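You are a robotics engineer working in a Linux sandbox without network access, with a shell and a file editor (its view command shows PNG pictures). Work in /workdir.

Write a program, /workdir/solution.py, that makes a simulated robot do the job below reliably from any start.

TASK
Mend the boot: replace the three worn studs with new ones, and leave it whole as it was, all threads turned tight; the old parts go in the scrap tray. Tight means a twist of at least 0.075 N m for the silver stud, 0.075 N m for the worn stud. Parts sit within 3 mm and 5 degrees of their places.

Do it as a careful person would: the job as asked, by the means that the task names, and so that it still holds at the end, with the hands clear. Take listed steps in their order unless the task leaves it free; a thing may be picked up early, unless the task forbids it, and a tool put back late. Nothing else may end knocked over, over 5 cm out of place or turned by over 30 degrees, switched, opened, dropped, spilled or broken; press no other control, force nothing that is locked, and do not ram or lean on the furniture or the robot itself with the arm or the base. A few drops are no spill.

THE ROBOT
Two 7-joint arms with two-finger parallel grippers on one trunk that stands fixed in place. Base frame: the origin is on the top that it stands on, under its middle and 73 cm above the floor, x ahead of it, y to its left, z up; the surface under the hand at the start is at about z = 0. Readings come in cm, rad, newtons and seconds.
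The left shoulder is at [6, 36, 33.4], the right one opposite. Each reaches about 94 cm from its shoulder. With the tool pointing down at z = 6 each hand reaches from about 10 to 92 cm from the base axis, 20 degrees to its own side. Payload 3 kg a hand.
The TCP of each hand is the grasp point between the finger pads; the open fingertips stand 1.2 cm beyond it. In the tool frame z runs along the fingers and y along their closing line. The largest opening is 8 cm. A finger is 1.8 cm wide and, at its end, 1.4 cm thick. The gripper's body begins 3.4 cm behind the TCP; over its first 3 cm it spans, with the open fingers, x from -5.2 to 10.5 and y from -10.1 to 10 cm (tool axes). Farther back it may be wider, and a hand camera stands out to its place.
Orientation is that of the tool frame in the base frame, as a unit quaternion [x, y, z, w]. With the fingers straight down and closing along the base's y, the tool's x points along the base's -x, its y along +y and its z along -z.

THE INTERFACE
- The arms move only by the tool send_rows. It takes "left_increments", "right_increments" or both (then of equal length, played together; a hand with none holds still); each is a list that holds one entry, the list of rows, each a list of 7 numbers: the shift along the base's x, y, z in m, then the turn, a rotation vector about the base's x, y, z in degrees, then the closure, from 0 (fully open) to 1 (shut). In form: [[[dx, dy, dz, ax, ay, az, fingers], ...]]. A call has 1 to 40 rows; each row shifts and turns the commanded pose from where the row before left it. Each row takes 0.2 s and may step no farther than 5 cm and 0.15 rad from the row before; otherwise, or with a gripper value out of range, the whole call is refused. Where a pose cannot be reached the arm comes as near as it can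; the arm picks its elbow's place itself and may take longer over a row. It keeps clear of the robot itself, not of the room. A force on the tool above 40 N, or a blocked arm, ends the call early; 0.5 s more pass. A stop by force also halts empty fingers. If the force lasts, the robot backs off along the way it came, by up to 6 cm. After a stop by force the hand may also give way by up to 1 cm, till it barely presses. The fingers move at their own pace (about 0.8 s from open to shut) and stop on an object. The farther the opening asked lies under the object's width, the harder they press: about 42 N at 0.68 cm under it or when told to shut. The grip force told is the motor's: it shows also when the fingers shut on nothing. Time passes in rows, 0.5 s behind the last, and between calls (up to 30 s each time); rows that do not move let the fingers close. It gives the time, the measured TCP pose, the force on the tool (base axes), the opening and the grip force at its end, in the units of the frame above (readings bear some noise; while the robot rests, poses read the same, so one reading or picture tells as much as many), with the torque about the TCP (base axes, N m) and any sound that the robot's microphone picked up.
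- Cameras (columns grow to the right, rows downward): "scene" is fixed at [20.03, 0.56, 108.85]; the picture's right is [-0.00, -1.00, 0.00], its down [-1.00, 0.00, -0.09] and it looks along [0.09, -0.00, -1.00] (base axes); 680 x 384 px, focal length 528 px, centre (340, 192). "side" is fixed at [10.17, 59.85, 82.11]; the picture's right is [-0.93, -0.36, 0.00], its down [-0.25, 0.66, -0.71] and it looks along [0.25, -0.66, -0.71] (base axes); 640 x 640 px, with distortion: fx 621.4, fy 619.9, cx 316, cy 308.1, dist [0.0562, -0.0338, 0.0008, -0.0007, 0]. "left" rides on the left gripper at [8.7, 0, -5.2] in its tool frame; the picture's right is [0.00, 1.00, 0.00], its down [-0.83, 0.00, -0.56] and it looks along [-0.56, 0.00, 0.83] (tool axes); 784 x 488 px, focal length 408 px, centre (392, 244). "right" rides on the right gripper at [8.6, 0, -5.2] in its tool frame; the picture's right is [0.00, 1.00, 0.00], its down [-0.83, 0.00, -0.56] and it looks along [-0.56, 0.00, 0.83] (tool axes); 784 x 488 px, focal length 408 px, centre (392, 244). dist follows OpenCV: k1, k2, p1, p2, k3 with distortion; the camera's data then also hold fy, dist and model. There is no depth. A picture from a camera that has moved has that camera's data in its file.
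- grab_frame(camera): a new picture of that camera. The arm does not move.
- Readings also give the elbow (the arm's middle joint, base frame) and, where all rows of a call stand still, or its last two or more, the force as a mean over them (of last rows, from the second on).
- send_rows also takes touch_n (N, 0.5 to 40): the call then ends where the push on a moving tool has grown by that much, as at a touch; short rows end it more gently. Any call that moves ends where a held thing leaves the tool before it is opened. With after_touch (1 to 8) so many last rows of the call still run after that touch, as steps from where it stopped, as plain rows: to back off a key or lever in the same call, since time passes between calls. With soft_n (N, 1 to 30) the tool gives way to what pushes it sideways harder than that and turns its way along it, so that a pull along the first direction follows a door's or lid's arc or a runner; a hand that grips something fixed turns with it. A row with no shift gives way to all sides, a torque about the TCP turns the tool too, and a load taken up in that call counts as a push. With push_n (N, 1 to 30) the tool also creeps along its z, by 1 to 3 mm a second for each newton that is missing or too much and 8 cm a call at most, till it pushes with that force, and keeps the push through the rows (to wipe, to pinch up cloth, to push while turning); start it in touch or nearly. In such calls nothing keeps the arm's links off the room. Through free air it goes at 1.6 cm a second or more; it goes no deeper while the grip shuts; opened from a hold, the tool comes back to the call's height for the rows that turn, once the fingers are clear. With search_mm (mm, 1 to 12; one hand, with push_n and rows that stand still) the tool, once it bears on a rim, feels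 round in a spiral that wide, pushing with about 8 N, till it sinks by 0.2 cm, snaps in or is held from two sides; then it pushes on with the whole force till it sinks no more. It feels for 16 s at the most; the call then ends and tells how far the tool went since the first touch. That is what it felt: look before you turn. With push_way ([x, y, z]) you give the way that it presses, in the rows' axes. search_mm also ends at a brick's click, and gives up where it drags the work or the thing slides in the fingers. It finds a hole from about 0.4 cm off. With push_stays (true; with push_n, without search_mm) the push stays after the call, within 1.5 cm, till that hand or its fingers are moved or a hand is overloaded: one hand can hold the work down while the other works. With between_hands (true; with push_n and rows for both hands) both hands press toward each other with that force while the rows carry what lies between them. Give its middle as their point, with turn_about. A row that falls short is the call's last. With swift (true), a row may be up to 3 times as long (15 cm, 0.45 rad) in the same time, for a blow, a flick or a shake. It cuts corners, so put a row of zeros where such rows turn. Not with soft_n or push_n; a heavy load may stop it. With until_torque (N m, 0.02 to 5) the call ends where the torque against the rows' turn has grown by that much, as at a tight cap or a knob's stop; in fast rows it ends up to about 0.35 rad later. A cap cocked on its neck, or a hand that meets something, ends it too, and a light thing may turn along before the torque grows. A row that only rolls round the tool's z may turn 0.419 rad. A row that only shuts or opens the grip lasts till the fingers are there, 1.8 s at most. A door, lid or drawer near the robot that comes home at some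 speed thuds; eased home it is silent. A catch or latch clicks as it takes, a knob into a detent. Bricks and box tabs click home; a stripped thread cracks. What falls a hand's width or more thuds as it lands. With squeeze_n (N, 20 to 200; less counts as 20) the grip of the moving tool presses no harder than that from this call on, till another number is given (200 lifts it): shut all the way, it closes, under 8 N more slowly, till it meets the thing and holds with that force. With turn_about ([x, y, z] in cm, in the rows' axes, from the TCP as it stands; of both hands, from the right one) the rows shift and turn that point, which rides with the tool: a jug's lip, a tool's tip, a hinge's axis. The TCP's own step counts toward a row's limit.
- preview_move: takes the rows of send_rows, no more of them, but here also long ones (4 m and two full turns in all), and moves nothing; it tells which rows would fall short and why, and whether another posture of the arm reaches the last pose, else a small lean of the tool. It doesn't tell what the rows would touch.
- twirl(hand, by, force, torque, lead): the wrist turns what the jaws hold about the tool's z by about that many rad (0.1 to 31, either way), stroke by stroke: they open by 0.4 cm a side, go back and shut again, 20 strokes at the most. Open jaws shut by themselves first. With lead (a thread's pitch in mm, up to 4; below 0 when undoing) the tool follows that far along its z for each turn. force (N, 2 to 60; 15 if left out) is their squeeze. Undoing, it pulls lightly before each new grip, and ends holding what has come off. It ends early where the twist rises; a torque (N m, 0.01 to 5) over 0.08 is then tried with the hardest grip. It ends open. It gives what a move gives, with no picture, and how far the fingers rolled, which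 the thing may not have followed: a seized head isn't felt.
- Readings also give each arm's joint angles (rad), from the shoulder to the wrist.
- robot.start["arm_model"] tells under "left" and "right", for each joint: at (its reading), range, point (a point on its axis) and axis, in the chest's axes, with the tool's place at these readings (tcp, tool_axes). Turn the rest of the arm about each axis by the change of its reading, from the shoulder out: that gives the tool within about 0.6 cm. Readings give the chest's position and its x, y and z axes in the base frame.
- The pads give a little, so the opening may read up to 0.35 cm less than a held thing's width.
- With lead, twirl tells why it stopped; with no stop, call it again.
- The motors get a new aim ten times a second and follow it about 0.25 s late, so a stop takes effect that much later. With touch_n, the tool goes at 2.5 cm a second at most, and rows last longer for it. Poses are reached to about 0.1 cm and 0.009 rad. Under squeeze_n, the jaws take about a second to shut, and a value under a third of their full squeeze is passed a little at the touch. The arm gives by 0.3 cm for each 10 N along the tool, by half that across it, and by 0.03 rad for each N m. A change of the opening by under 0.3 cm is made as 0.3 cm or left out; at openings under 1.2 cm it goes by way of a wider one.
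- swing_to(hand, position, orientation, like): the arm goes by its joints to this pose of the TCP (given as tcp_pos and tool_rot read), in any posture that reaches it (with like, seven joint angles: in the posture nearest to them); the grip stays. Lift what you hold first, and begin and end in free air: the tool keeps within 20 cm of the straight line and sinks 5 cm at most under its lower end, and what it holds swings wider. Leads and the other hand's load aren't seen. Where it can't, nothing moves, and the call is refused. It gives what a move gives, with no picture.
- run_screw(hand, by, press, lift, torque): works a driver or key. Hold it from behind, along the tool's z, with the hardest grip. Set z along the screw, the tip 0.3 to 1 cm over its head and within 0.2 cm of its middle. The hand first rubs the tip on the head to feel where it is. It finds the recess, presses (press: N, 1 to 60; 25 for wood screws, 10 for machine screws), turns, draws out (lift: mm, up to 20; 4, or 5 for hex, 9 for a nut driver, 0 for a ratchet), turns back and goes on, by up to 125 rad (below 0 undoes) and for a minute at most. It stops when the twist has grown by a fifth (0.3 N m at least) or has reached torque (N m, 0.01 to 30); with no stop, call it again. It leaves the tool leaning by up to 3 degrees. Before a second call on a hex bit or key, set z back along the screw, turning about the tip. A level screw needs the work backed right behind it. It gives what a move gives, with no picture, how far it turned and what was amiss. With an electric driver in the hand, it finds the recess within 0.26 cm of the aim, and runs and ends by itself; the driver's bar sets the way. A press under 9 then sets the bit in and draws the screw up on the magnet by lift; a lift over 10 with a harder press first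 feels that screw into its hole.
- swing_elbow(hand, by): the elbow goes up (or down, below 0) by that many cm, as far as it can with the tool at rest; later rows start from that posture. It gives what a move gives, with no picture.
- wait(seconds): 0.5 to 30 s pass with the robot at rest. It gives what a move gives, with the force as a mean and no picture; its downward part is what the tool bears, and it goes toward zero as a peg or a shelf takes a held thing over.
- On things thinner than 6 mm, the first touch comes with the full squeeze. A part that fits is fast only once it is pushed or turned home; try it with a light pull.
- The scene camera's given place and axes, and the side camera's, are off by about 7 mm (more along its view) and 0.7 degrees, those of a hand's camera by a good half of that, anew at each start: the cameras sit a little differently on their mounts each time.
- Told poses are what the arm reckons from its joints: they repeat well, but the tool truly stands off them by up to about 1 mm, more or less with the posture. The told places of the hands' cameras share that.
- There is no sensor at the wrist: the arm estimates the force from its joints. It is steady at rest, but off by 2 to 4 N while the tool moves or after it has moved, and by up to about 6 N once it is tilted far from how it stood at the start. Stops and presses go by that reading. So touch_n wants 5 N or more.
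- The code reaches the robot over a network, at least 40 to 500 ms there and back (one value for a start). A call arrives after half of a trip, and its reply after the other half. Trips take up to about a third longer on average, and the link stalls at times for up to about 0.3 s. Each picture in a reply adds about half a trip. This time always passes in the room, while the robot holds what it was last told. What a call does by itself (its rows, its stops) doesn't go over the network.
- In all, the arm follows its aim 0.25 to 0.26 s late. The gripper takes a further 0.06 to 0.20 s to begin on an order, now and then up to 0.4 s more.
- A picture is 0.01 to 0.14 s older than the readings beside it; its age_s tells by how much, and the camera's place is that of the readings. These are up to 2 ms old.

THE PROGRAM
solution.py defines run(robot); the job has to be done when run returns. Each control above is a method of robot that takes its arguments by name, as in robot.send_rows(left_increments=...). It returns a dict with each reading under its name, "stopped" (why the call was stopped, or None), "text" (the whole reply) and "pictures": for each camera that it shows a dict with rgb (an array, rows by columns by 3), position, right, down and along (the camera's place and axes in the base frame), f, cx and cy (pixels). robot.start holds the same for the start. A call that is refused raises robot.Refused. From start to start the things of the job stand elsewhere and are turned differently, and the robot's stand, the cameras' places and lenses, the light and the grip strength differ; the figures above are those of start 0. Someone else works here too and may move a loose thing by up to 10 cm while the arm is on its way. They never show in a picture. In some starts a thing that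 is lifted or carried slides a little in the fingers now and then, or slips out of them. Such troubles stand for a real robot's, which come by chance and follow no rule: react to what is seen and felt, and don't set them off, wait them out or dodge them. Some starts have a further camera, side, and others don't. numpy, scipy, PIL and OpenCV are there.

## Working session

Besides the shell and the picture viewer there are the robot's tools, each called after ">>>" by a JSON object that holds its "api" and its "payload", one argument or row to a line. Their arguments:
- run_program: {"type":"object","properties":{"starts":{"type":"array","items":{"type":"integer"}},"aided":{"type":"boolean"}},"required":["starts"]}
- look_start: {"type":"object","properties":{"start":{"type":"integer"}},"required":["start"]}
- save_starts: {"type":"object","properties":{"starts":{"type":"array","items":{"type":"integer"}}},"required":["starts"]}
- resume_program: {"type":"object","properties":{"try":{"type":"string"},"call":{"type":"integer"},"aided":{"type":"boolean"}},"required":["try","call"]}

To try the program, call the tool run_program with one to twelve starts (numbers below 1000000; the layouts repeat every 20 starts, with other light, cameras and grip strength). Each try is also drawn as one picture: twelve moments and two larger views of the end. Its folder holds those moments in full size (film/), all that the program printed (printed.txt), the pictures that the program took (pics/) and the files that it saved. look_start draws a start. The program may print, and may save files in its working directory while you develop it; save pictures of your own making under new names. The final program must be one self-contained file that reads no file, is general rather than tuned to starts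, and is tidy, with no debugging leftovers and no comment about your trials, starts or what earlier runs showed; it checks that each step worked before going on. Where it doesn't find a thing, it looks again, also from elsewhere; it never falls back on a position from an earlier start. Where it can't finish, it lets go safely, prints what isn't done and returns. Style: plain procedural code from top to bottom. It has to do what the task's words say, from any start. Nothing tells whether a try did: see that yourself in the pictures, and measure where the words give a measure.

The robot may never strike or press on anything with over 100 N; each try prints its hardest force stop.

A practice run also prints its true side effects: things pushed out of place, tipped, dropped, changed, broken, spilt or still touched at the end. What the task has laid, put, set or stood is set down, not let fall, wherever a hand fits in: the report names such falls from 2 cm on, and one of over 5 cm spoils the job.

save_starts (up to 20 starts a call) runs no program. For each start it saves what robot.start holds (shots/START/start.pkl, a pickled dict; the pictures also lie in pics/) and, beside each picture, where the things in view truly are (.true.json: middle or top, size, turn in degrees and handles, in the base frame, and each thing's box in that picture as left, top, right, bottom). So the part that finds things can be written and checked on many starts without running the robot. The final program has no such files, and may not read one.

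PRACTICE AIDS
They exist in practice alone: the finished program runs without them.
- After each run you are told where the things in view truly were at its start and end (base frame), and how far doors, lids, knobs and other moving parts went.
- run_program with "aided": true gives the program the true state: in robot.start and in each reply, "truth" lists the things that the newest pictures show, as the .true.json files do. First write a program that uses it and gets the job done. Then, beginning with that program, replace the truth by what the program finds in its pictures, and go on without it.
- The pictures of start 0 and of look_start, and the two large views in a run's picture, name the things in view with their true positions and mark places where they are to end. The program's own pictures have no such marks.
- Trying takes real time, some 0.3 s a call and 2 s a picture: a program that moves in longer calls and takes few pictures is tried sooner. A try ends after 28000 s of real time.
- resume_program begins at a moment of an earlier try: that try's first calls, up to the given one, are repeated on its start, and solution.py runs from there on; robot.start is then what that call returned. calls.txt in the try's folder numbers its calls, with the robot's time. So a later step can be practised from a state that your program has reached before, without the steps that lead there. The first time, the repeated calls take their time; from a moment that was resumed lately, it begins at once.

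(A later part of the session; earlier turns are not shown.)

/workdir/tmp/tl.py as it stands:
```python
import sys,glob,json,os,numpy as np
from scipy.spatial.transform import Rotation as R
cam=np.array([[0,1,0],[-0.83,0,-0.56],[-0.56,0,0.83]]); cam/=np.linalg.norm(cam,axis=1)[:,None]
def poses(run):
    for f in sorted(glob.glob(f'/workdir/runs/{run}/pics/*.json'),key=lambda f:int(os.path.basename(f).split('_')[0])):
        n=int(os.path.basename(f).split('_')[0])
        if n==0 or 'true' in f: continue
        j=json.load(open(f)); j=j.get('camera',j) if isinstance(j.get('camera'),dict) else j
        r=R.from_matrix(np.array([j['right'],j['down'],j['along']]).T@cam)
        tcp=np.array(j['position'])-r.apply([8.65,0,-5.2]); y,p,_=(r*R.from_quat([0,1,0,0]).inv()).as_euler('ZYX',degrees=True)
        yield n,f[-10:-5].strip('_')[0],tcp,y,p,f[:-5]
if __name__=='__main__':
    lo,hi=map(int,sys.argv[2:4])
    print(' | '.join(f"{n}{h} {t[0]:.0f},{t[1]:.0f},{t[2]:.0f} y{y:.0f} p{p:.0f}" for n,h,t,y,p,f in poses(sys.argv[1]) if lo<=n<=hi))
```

View /workdir/tmp/a.png

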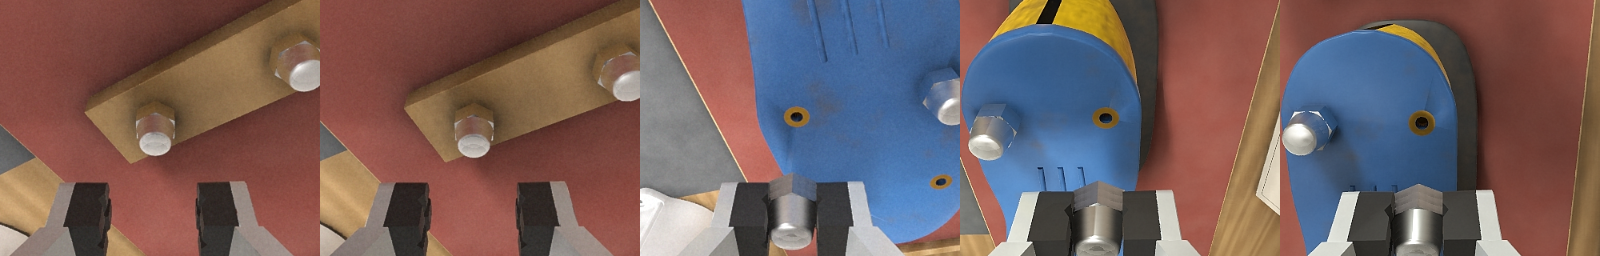

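>>> {"api": "run_program", "payload": {
  "starts": [124,125,126,127,128,129,130,131,142,143,144,147]
}}

```text
start 124: the program ran to its end; ended at 1655 s after 358 calls; force stops 0; side effects: none; picture: runs/021_start124/film.png
truly, at the start (base frame, cm): silver stud middle [32.4, 4.3, 17.3], turned -90.0 degrees; silver stud middle [27.0, -29.0, 3.0], turned -90.0 degrees; silver stud middle [33.0, -29.0, 3.0], turned -90.0 degrees; silver stud middle [37.5, -8.3, 17.3], turned -90.0 degrees; silver stud middle [32.3, -14.1, 17.3], turned -90.0 degrees; silver stud middle [39.0, -29.0, 3.0], turned -90.0 degrees; worn stud middle [36.7, 4.3, 17.0], turned -90.0 degrees; worn stud middle [31.6, -8.3, 17.0], turned -90.0 degrees; worn stud middle [37.4, -14.1, 17.0], turned -90.0 degrees; scrap tray top [32.0, 19.5, 1.6], turned -90.0 degrees; football boot leaflet middle [62.9, -11.9, 13.3], turned -88.0 degrees; mounted football boot middle [34.5, -5.4, 9.0], turned -90.0 degrees
truly, at the end (base frame, cm): silver stud middle [32.2, 4.3, 17.3], turned -90.0 degrees; silver stud middle [36.5, 4.3, 17.3], turned -168.0 degrees; silver stud middle [31.4, -8.3, 17.3], turned 118.0 degrees; silver stud middle [37.3, -8.3, 17.3], turned -90.0 degrees; silver stud middle [32.0, -14.1, 17.3], turned -90.0 degrees; silver stud middle [37.1, -14.1, 17.3], turned 177.0 degrees; worn stud middle [31.3, 19.9, 2.5], turned -75.0 degrees; worn stud middle [33.7, 21.9, 2.5], turned -150.0 degrees; worn stud middle [34.8, 18.5, 2.5], turned -15.0 degrees; scrap tray top [32.0, 19.5, 1.6], turned -90.0 degrees

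start 125: the program ran to its end; ended at 1657 s after 358 calls; force stops 0; side effects: none; picture: runs/021_start125/film.png
truly, at the start (base frame, cm): silver stud middle [32.4, 4.3, 17.3], turned -90.0 degrees; silver stud middle [27.0, -29.0, 3.0], turned -90.0 degrees; silver stud middle [33.0, -29.0, 3.0], turned -90.0 degrees; silver stud middle [37.5, -8.3, 17.3], turned -90.0 degrees; silver stud middle [32.3, -14.1, 17.3], turned -90.0 degrees; silver stud middle [39.0, -29.0, 3.0], turned -90.0 degrees; worn stud middle [36.7, 4.3, 17.0], turned -90.0 degrees; worn stud middle [31.6, -8.3, 17.0], turned -90.0 degrees; worn stud middle [37.4, -14.1, 17.0], turned -90.0 degrees; scrap tray top [32.0, 19.5, 1.6], turned -90.0 degrees; football boot leaflet middle [63.5, -1.0, 13.3], turned -88.0 degrees
truly, at the end (base frame, cm): silver stud middle [32.3, 4.3, 17.3], turned -90.0 degrees; silver stud middle [36.6, 4.3, 17.3], turned -168.0 degrees; silver stud middle [31.5, -8.3, 17.3], turned 117.0 degrees; silver stud middle [37.4, -8.3, 17.3], turned -90.0 degrees; silver stud middle [32.2, -14.1, 17.3], turned -90.0 degrees; silver stud middle [37.3, -14.1, 17.3], turned 177.0 degrees; worn stud middle [31.4, 19.9, 2.5], turned -75.0 degrees; worn stud middle [29.7, 17.9, 2.5], turned -150.0 degrees; worn stud middle [34.4, 18.3, 2.5], turned -15.0 degrees; scrap tray top [32.0, 19.5, 1.6], turned -90.0 degrees

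start 126: the program ran to its end; ended at 1787 s after 403 calls; force stops 0; side effects: none; picture: runs/021_start126/film.png
truly, at the start (base frame, cm): silver stud middle [32.3, 4.3, 17.3], turned -90.0 degrees; silver stud middle [27.0, -29.0, 3.0], turned -90.0 degrees; silver stud middle [33.0, -29.0, 3.0], turned -90.0 degrees; silver stud middle [37.5, -8.3, 17.3], turned -90.0 degrees; silver stud middle [32.3, -14.1, 17.3], turned -90.0 degrees; silver stud middle [39.0, -29.0, 3.0], turned -90.0 degrees; worn stud middle [36.6, 4.3, 17.0], turned -90.0 degrees; worn stud middle [31.6, -8.3, 17.0], turned -90.0 degrees; worn stud middle [37.4, -14.1, 17.0], turned -90.0 degrees; scrap tray top [32.0, 19.5, 1.6], turned -90.0 degrees; mounted football boot middle [34.5, -5.4, 9.0], turned -90.0 degrees; football boot leaflet middle [62.9, -4.2, 13.3], turned -87.0 degrees
truly, at the end (base frame, cm): silver stud middle [32.3, 4.3, 17.3], turned -90.0 degrees; silver stud middle [36.6, 4.3, 17.3], turned -171.0 degrees; silver stud middle [31.5, -8.3, 17.3], turned 118.0 degrees; silver stud middle [37.4, -8.3, 17.3], turned -90.0 degrees; silver stud middle [32.2, -14.1, 17.3], turned -90.0 degrees; silver stud middle [37.3, -14.1, 17.3], turned -63.0 degrees; worn stud middle [32.8, 20.1, 2.5], turned -75.0 degrees; worn stud middle [29.5, 18.4, 2.5], turned -150.0 degrees; worn stud middle [34.9, 18.6, 2.5], turned -15.0 degrees; scrap tray top [32.0, 19.5, 1.6], turned -90.0 degrees

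start 127: the program ran to its end; ended at 1659 s after 352 calls; force stops 0; side effects: none; picture: runs/021_start127/film.png
truly, at the start (base frame, cm): silver stud middle [32.3, 4.3, 17.3], turned -90.0 degrees; silver stud middle [27.0, -29.0, 3.0], turned -90.0 degrees; silver stud middle [33.0, -29.0, 3.0], turned -90.0 degrees; silver stud middle [37.5, -8.3, 17.3], turned -90.0 degrees; silver stud middle [32.3, -14.1, 17.3], turned -90.0 degrees; silver stud middle [39.0, -29.0, 3.0], turned -90.0 degrees; worn stud middle [36.6, 4.3, 17.0], turned -90.0 degrees; worn stud middle [31.6, -8.3, 17.0], turned -90.0 degrees; worn stud middle [37.4, -14.1, 17.0], turned -90.0 degrees; scrap tray top [32.0, 19.5, 1.6], turned -90.0 degrees; football boot leaflet middle [62.8, -2.4, 13.3], turned -89.0 degrees; mounted football boot middle [34.5, -5.4, 9.0], turned -90.0 degrees
truly, at the end (base frame, cm): silver stud middle [32.3, 4.3, 17.3], turned -89.0 degrees; silver stud middle [36.6, 4.3, 17.3], turned -168.0 degrees; silver stud middle [31.5, -8.3, 17.3], turned -63.0 degrees; silver stud middle [37.4, -8.3, 17.3], turned -90.0 degrees; silver stud middle [32.2, -14.1, 17.3], turned -90.0 degrees; silver stud middle [37.3, -14.1, 17.3], turned 177.0 degrees; worn stud middle [32.4, 20.0, 2.5], turned -150.0 degrees; worn stud middle [30.3, 17.9, 2.5], turned -150.0 degrees; worn stud middle [34.8, 18.4, 2.5], turned -15.0 degrees; scrap tray top [32.0, 19.5, 1.6], turned -90.0 degrees

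start 128: the program ran to its end; ended at 1653 s after 363 calls; force stops 0; side effects: none; picture: runs/021_start128/film.png
truly, at the start (base frame, cm): silver stud middle [32.3, 4.3, 17.3], turned -90.0 degrees; silver stud middle [27.0, -29.0, 3.0], turned -90.0 degrees; silver stud middle [33.0, -29.0, 3.0], turned -90.0 degrees; silver stud middle [37.5, -8.3, 17.3], turned -90.0 degrees; silver stud middle [32.3, -14.1, 17.3], turned -90.0 degrees; silver stud middle [39.0, -29.0, 3.0], turned -90.0 degrees; worn stud middle [36.6, 4.3, 17.0], turned -90.0 degrees; worn stud middle [31.6, -8.3, 17.0], turned -90.0 degrees; worn stud middle [37.4, -14.1, 17.0], turned -90.0 degrees; scrap tray top [32.0, 19.5, 1.6], turned -90.0 degrees; mounted football boot middle [34.5, -5.4, 9.0], turned -90.0 degrees; football boot leaflet middle [63.7, -9.5, 13.3], turned -89.0 degrees; scrap tray middle [32.0, 19.5, 2.5], turned -90.0 degrees
truly, at the end (base frame, cm): silver stud middle [32.3, 4.3, 17.3], turned -90.0 degrees; silver stud middle [36.6, 4.3, 17.3], turned -168.0 degrees; silver stud middle [31.5, -8.3, 17.3], turned -64.0 degrees; silver stud middle [37.4, -8.3, 17.3], turned -90.0 degrees; silver stud middle [32.2, -14.1, 17.3], turned -90.0 degrees; silver stud middle [37.3, -14.1, 17.3], turned 177.0 degrees; worn stud middle [32.4, 19.9, 2.5], turned -75.0 degrees; worn stud middle [30.0, 17.9, 2.5], turned -150.0 degrees; worn stud middle [34.9, 18.5, 2.5], turned -15.0 degrees; scrap tray top [32.0, 19.5, 1.6], turned -90.0 degrees

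start 129: the program ran to its end; ended at 1933 s after 387 calls; force stops 0; side effects: none; picture: runs/021_start129/film.png
truly, at the start (base frame, cm): silver stud middle [32.3, 4.3, 17.3], turned -90.0 degrees; silver stud middle [27.0, -29.0, 3.0], turned -90.0 degrees; silver stud middle [33.0, -29.0, 3.0], turned -90.0 degrees; silver stud middle [37.5, -8.3, 17.3], turned -90.0 degrees; silver stud middle [32.3, -14.1, 17.3], turned -90.0 degrees; silver stud middle [39.0, -29.0, 3.0], turned -90.0 degrees; worn stud middle [36.6, 4.3, 17.0], turned -90.0 degrees; worn stud middle [31.6, -8.3, 17.0], turned -90.0 degrees; worn stud middle [37.4, -14.1, 17.0], turned -90.0 degrees; scrap tray top [32.0, 19.5, 1.6], turned -90.0 degrees; mounted football boot middle [34.5, -5.4, 9.0], turned -90.0 degrees; football boot leaflet middle [62.8, -2.2, 13.3], turned -88.0 degrees
truly, at the end (base frame, cm): silver stud middle [32.3, 4.3, 17.3], turned -90.0 degrees; silver stud middle [36.6, 4.3, 17.3], turned -168.0 degrees; silver stud middle [31.5, -8.3, 17.3], turned 117.0 degrees; silver stud middle [37.4, -8.3, 17.3], turned -90.0 degrees; silver stud middle [32.2, -14.1, 17.3], turned -90.0 degrees; silver stud middle [37.3, -14.1, 17.3], turned 177.0 degrees; worn stud middle [32.9, 19.8, 2.5], turned -75.0 degrees; worn stud middle [29.6, 18.4, 2.5], turned -150.0 degrees; worn stud middle [34.9, 17.9, 2.5], turned -15.0 degrees; scrap tray top [32.0, 19.5, 1.6], turned -90.0 degrees

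start 130: the program ran to its end; ended at 1629 s after 363 calls; force stops 0; side effects: none; picture: runs/021_start130/film.png
truly, at the start (base frame, cm): silver stud middle [32.4, 14.3, 17.3], turned -90.0 degrees; silver stud middle [27.0, -19.0, 3.0], turned -90.0 degrees; silver stud middle [33.0, -19.0, 3.0], turned -90.0 degrees; silver stud middle [37.5, 1.7, 17.3], turned -90.0 degrees; silver stud middle [32.3, -4.1, 17.3], turned -90.0 degrees; silver stud middle [39.0, -19.0, 3.0], turned -90.0 degrees; worn stud middle [36.7, 14.3, 17.0], turned -90.0 degrees; worn stud middle [31.6, 1.7, 17.0], turned -90.0 degrees; worn stud middle [37.4, -4.1, 17.0], turned -90.0 degrees; scrap tray top [32.0, 29.5, 1.6], turned -90.0 degrees; mounted football boot middle [34.5, 4.6, 9.0], turned -90.0 degrees; scrap tray middle [32.0, 29.5, 2.5], turned -90.0 degrees; football boot leaflet middle [62.5, 4.8, 13.3], turned -89.0 degrees
truly, at the end (base frame, cm): silver stud middle [32.3, 14.3, 17.3], turned -90.0 degrees; silver stud middle [36.6, 14.3, 17.3], turned -153.0 degrees; silver stud middle [31.6, 1.7, 17.3], turned 117.0 degrees; silver stud middle [37.5, 1.7, 17.3], turned -90.0 degrees; silver stud middle [32.2, -4.1, 17.3], turned -90.0 degrees; silver stud middle [37.3, -4.1, 17.3], turned -168.0 degrees; worn stud middle [32.4, 29.9, 2.5], turned -75.0 degrees; worn stud middle [30.1, 27.9, 2.5], turned -150.0 degrees; worn stud middle [34.9, 28.5, 2.5], turned -75.0 degrees; scrap tray top [32.0, 29.5, 1.6], turned -90.0 degrees

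start 131: the program ran to its end; ended at 1565 s after 353 calls; force stops 0; side effects: none; picture: runs/021_start131/film.png
truly, at the start (base frame, cm): silver stud middle [32.4, -0.7, 17.3], turned -90.0 degrees; silver stud middle [27.0, -34.0, 3.0], turned -90.0 degrees; silver stud middle [33.0, -34.0, 3.0], turned -90.0 degrees; silver stud middle [37.5, -13.3, 17.3], turned -90.0 degrees; silver stud middle [32.3, -19.1, 17.3], turned -90.0 degrees; silver stud middle [39.0, -34.0, 3.0], turned -90.0 degrees; worn stud middle [36.7, -0.7, 17.0], turned -90.0 degrees; worn stud middle [31.6, -13.3, 17.0], turned -90.0 degrees; worn stud middle [37.4, -19.1, 17.0], turned -90.0 degrees; scrap tray top [32.0, 14.5, 1.6], turned -90.0 degrees; mounted football boot middle [34.5, -10.4, 9.0], turned -90.0 degrees; football boot leaflet middle [64.1, -12.4, 13.3], turned -90.0 degrees; scrap tray middle [32.0, 14.5, 2.5], turned -90.0 degrees; red work board middle [35.0, -10.5, 1.2], turned -90.0 degrees
truly, at the end (base frame, cm): silver stud middle [32.3, -0.7, 17.3], turned -90.0 degrees; silver stud middle [36.6, -0.7, 17.3], turned -168.0 degrees; silver stud middle [31.6, -13.3, 17.3], turned -63.0 degrees; silver stud middle [37.5, -13.3, 17.3], turned -90.0 degrees; silver stud middle [32.2, -19.1, 17.3], turned -90.0 degrees; silver stud middle [37.3, -19.1, 17.3], turned 177.0 degrees; worn stud middle [32.3, 15.0, 2.5], turned -150.0 degrees; worn stud middle [30.2, 13.1, 2.5], turned -90.0 degrees; worn stud middle [34.7, 17.0, 2.5], turned -90.0 degrees; scrap tray top [32.0, 14.5, 1.6], turned -90.0 degrees

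start 142: the program ran to its end; ended at 1591 s after 361 calls; force stops 0; side effects: none; picture: runs/021_start142/film.png
truly, at the start (base frame, cm): silver stud middle [32.4, 9.3, 17.3], turned -90.0 degrees; silver stud middle [27.0, -24.0, 3.0], turned -90.0 degrees; silver stud middle [33.0, -24.0, 3.0], turned -90.0 degrees; silver stud middle [37.5, -3.3, 17.3], turned -90.0 degrees; silver stud middle [32.3, -9.1, 17.3], turned -90.0 degrees; silver stud middle [39.0, -24.0, 3.0], turned -90.0 degrees; worn stud middle [36.7, 9.3, 17.0], turned -90.0 degrees; worn stud middle [31.6, -3.3, 17.0], turned -90.0 degrees; worn stud middle [37.4, -9.1, 17.0], turned -90.0 degrees; scrap tray top [32.0, 24.5, 1.6], turned -90.0 degrees; football boot leaflet middle [63.3, 6.2, 13.3], turned -89.0 degrees; mounted football boot middle [34.5, -0.4, 9.0], turned -90.0 degrees
truly, at the end (base frame, cm): silver stud middle [32.3, 9.3, 17.3], turned -90.0 degrees; silver stud middle [36.6, 9.3, 17.3], turned -168.0 degrees; silver stud middle [31.6, -3.3, 17.3], turned 117.0 degrees; silver stud middle [37.5, -3.3, 17.3], turned -90.0 degrees; silver stud middle [32.3, -9.1, 17.3], turned -90.0 degrees; silver stud middle [37.4, -9.1, 17.3], turned 175.0 degrees; worn stud middle [32.2, 24.9, 2.5], turned -150.0 degrees; worn stud middle [30.1, 22.9, 2.5], turned -150.0 degrees; worn stud middle [34.7, 26.9, 2.5], turned -90.0 degrees; scrap tray top [32.0, 24.5, 1.6], turned -90.0 degrees

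start 143: the program ran to its end; ended at 1692 s after 354 calls; force stops 0; side effects: none; picture: runs/021_start143/film.png
truly, at the start (base frame, cm): silver stud middle [32.3, 4.3, 17.3], turned -90.0 degrees; silver stud middle [27.0, -29.0, 3.0], turned -90.0 degrees; silver stud middle [33.0, -29.0, 3.0], turned -90.0 degrees; silver stud middle [37.5, -8.3, 17.3], turned -90.0 degrees; silver stud middle [32.3, -14.1, 17.3], turned -90.0 degrees; silver stud middle [39.0, -29.0, 3.0], turned -90.0 degrees; worn stud middle [36.6, 4.3, 17.0], turned -90.0 degrees; worn stud middle [31.6, -8.3, 17.0], turned -90.0 degrees; worn stud middle [37.4, -14.1, 17.0], turned -90.0 degrees; scrap tray top [32.0, 19.5, 1.6], turned -90.0 degrees; football boot leaflet middle [62.3, -7.0, 13.3], turned -89.0 degrees; mounted football boot middle [34.5, -5.4, 9.0], turned -90.0 degrees
truly, at the end (base frame, cm): silver stud middle [32.3, 4.3, 17.3], turned -90.0 degrees; silver stud middle [36.6, 4.3, 17.3], turned -167.0 degrees; silver stud middle [31.5, -8.3, 17.3], turned -63.0 degrees; silver stud middle [37.4, -8.3, 17.3], turned -90.0 degrees; silver stud middle [32.2, -14.1, 17.3], turned -90.0 degrees; silver stud middle [37.3, -14.1, 17.3], turned 177.0 degrees; worn stud middle [32.4, 20.0, 2.5], turned -150.0 degrees; worn stud middle [29.5, 18.4, 2.5], turned -150.0 degrees; worn stud middle [34.8, 18.5, 2.5], turned -15.0 degrees; scrap tray top [32.0, 19.5, 1.6], turned -90.0 degrees

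start 144: the program ran to its end; ended at 1632 s after 354 calls; force stops 0; side effects: none; picture: runs/021_start144/film.png
truly, at the start (base frame, cm): silver stud middle [32.4, 4.3, 17.3], turned -90.0 degrees; silver stud middle [27.0, -29.0, 3.0], turned -90.0 degrees; silver stud middle [33.0, -29.0, 3.0], turned -90.0 degrees; silver stud middle [37.5, -8.3, 17.3], turned -90.0 degrees; silver stud middle [32.3, -14.1, 17.3], turned -90.0 degrees; silver stud middle [39.0, -29.0, 3.0], turned -90.0 degrees; worn stud middle [36.7, 4.3, 17.0], turned -90.0 degrees; worn stud middle [31.6, -8.3, 17.0], turned -90.0 degrees; worn stud middle [37.4, -14.1, 17.0], turned -90.0 degrees; scrap tray top [32.0, 19.5, 1.6], turned -90.0 degrees; football boot leaflet middle [62.9, -11.9, 13.3], turned -88.0 degrees; mounted football boot middle [34.5, -5.4, 9.0], turned -90.0 degrees
truly, at the end (base frame, cm): silver stud middle [32.3, 4.3, 17.3], turned -89.0 degrees; silver stud middle [36.6, 4.3, 17.3], turned -168.0 degrees; silver stud middle [31.5, -8.3, 17.3], turned 117.0 degrees; silver stud middle [37.4, -8.3, 17.3], turned -90.0 degrees; silver stud middle [32.2, -14.1, 17.3], turned -90.0 degrees; silver stud middle [37.3, -14.1, 17.3], turned 176.0 degrees; worn stud middle [32.3, 20.0, 2.5], turned -75.0 degrees; worn stud middle [29.5, 18.5, 2.5], turned -150.0 degrees; worn stud middle [34.8, 18.6, 2.5], turned -15.0 degrees; scrap tray top [32.0, 19.5, 1.6], turned -90.0 degrees

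start 147: the program ran to its end; ended at 1596 s after 360 calls; force stops 0; side effects: none; picture: runs/021_start147/film.png
truly, at the start (base frame, cm): silver stud middle [32.4, 4.3, 17.3], turned -90.0 degrees; silver stud middle [27.0, -29.0, 3.0], turned -90.0 degrees; silver stud middle [33.0, -29.0, 3.0], turned -90.0 degrees; silver stud middle [37.5, -8.3, 17.3], turned -90.0 degrees; silver stud middle [32.3, -14.1, 17.3], turned -90.0 degrees; silver stud middle [39.0, -29.0, 3.0], turned -90.0 degrees; worn stud middle [36.7, 4.3, 17.0], turned -90.0 degrees; worn stud middle [31.6, -8.3, 17.0], turned -90.0 degrees; worn stud middle [37.4, -14.1, 17.0], turned -90.0 degrees; scrap tray top [32.0, 19.5, 1.6], turned -90.0 degrees; football boot leaflet middle [62.8, -2.5, 13.3], turned -89.0 degrees; mounted football boot middle [34.5, -5.4, 9.0], turned -90.0 degrees
truly, at the end (base frame, cm): silver stud middle [32.3, 4.3, 17.3], turned -90.0 degrees; silver stud middle [36.6, 4.3, 17.3], turned -168.0 degrees; silver stud middle [31.5, -8.3, 17.3], turned 117.0 degrees; silver stud middle [37.4, -8.3, 17.3], turned -90.0 degrees; silver stud middle [32.1, -14.1, 17.3], turned -90.0 degrees; silver stud middle [37.2, -14.1, 17.3], turned 177.0 degrees; worn stud middle [32.8, 20.1, 2.5], turned -75.0 degrees; worn stud middle [29.5, 18.4, 2.5], turned -150.0 degrees; worn stud middle [34.8, 18.5, 2.5], turned -15.0 degrees; scrap tray top [32.0, 19.5, 1.6], turned -90.0 degrees
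```

```bash
cd /workdir; cmp main.py solution.py && cmp solution.py runs/021_start147/solution.py && cmp solution.py runs/020_start112/solution.py && echo same; python - <<'EOF'
import sys,os; sys.path.insert(0,'tmp'); import tl,cv2,pk
for s in (124,125,126,127,128,129,130,131,142,143,144,147):
    r=f'021_start{s}'; P=list(tl.poses(r))
    print(s,'printed',os.path.getsize(f'runs/{r}/printed.txt'),'pics',len(P),'lookouts',sum(1 for n,h,t,y,p,f in P if t[2]>35 and (abs(t[1])>17.5 or t[0]>44)),'low',[(n,h,round(t[0]),round(t[1])) for n,h,t,y,p,f in P if t[2]<9 and h=='l'],'tilted',[(n,round(p)) for n,h,t,y,p,f in P if t[2]<24 and abs(p)>6 and abs(p-25)>1])
EOF
python tmp/tl.py 020_start116 305 345; python tmp/tl.py 021_start126 285 365;  python tmp/tl.py 021_start129 165 215
```

```text
same
124 printed 0 pics 71 lookouts 0 low [(174, 'l', 27, -29), (236, 'l', 33, -29), (297, 'l', 39, -29)] tilted []
125 printed 0 pics 71 lookouts 0 low [(175, 'l', 27, -29), (238, 'l', 33, -29), (297, 'l', 39, -29)] tilted []
126 printed 0 pics 84 lookouts 4 low [(167, 'l', 27, -29), (231, 'l', 33, -29), (290, 'l', 39, -29), (298, 'l', 39, -29), (329, 'l', 29, -26), (346, 'l', 39, -29)] tilted []
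127 printed 0 pics 71 lookouts 0 low [(174, 'l', 27, -29), (236, 'l', 33, -29), (296, 'l', 39, -29)] tilted []
128 printed 0 pics 71 lookouts 0 low [(178, 'l', 27, -29), (241, 'l', 33, -29), (305, 'l', 39, -29)] tilted []
129 printed 0 pics 82 lookouts 4 low [(171, 'l', 27, -29), (212, 'l', 27, -29), (273, 'l', 33, -29), (333, 'l', 39, -29)] tilted []
130 printed 0 pics 72 lookouts 0 low [(170, 'l', 27, -19), (232, 'l', 33, -19), (292, 'l', 39, -19), (298, 'l', 39, -19)] tilted []
131 printed 0 pics 71 lookouts 0 low [(169, 'l', 27, -34), (231, 'l', 33, -34), (293, 'l', 39, -34)] tilted []
142 printed 0 pics 72 lookouts 0 low [(174, 'l', 27, -24), (235, 'l', 33, -24), (296, 'l', 39, -24), (302, 'l', 39, -24)] tilted []
143 printed 0 pics 71 lookouts 0 low [(173, 'l', 27, -29), (235, 'l', 33, -29), (295, 'l', 39, -29)] tilted []
144 printed 0 pics 71 lookouts 0 low [(169, 'l', 27, -29), (233, 'l', 33, -29), (295, 'l', 39, -29)] tilted []
147 printed 0 pics 72 lookouts 0 low [(171, 'l', 27, -29), (232, 'l', 33, -29), (301, 'l', 39, -29)] tilted []
306l 35,-27,24 y-135 p-0 | 311l 39,-29,8 y137 p0 | 324l 34,-6,40 y-1 p20 | 330l 39,-26,8 y93 p-0 | 342l 34,-6,40 y-0 p20
285l 31,-26,24 y-60 p0 | 290l 39,-29,8 y123 p-0 | 298l 39,-29,8 y-121 p-0 | 310l 34,-6,40 y-0 p20 | 312l 35,0,40 y0 p20 | 315l 35,-18,40 y0 p20 | 317l 35,18,40 y-0 p20 | 320l 45,-8,42 y-0 p20 | 322l 45,8,42 y0 p20 | 329l 29,-26,8 y91 p0 | 333l 27,-14,40 y-0 p20 | 335l 27,14,40 y0 p19 | 337l 34,-6,40 y0 p20 | 340l 31,-26,24 y-60 p-0 | 346l 39,-29,8 y137 p-0 | 357l 37,-14,22 y-105 p-1
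166l 35,-27,24 y-135 p-0 | 171l 27,-29,8 y-118 p-0 | 184l 35,-6,40 y-0 p20 | 187l 35,0,40 y0 p20 | 189l 35,-18,40 y0 p20 | 193l 35,18,40 y-0 p20 | 195l 45,-8,42 y-0 p20 | 197l 45,8,42 y0 p20 | 200l 27,-14,40 y0 p20 | 202l 27,14,40 y-0 p20 | 204l 35,-6,40 y-0 p20 | 207l 32,-26,24 y-60 p-0 | 212l 27,-29,8 y-120 p-0
```

```bash
cd /workdir && md5sum solution.py main.py tmp/main_v5.py && wc -l solution.py && python3 -c "import ast;ast.parse(open('solution.py').read());print('parses')" && grep -nE "open\(|truth|pickle|imwrite|\.save\(" solution.py; ls -d */ | head -40
```

```text
e264dd1b0b3f14783fe54b63bf5a4355  solution.py
e264dd1b0b3f14783fe54b63bf5a4355  main.py
e264dd1b0b3f14783fe54b63bf5a4355  tmp/main_v5.py
1032 solution.py
parses
pics/
runs/
shots/
start0/
tmp/
```

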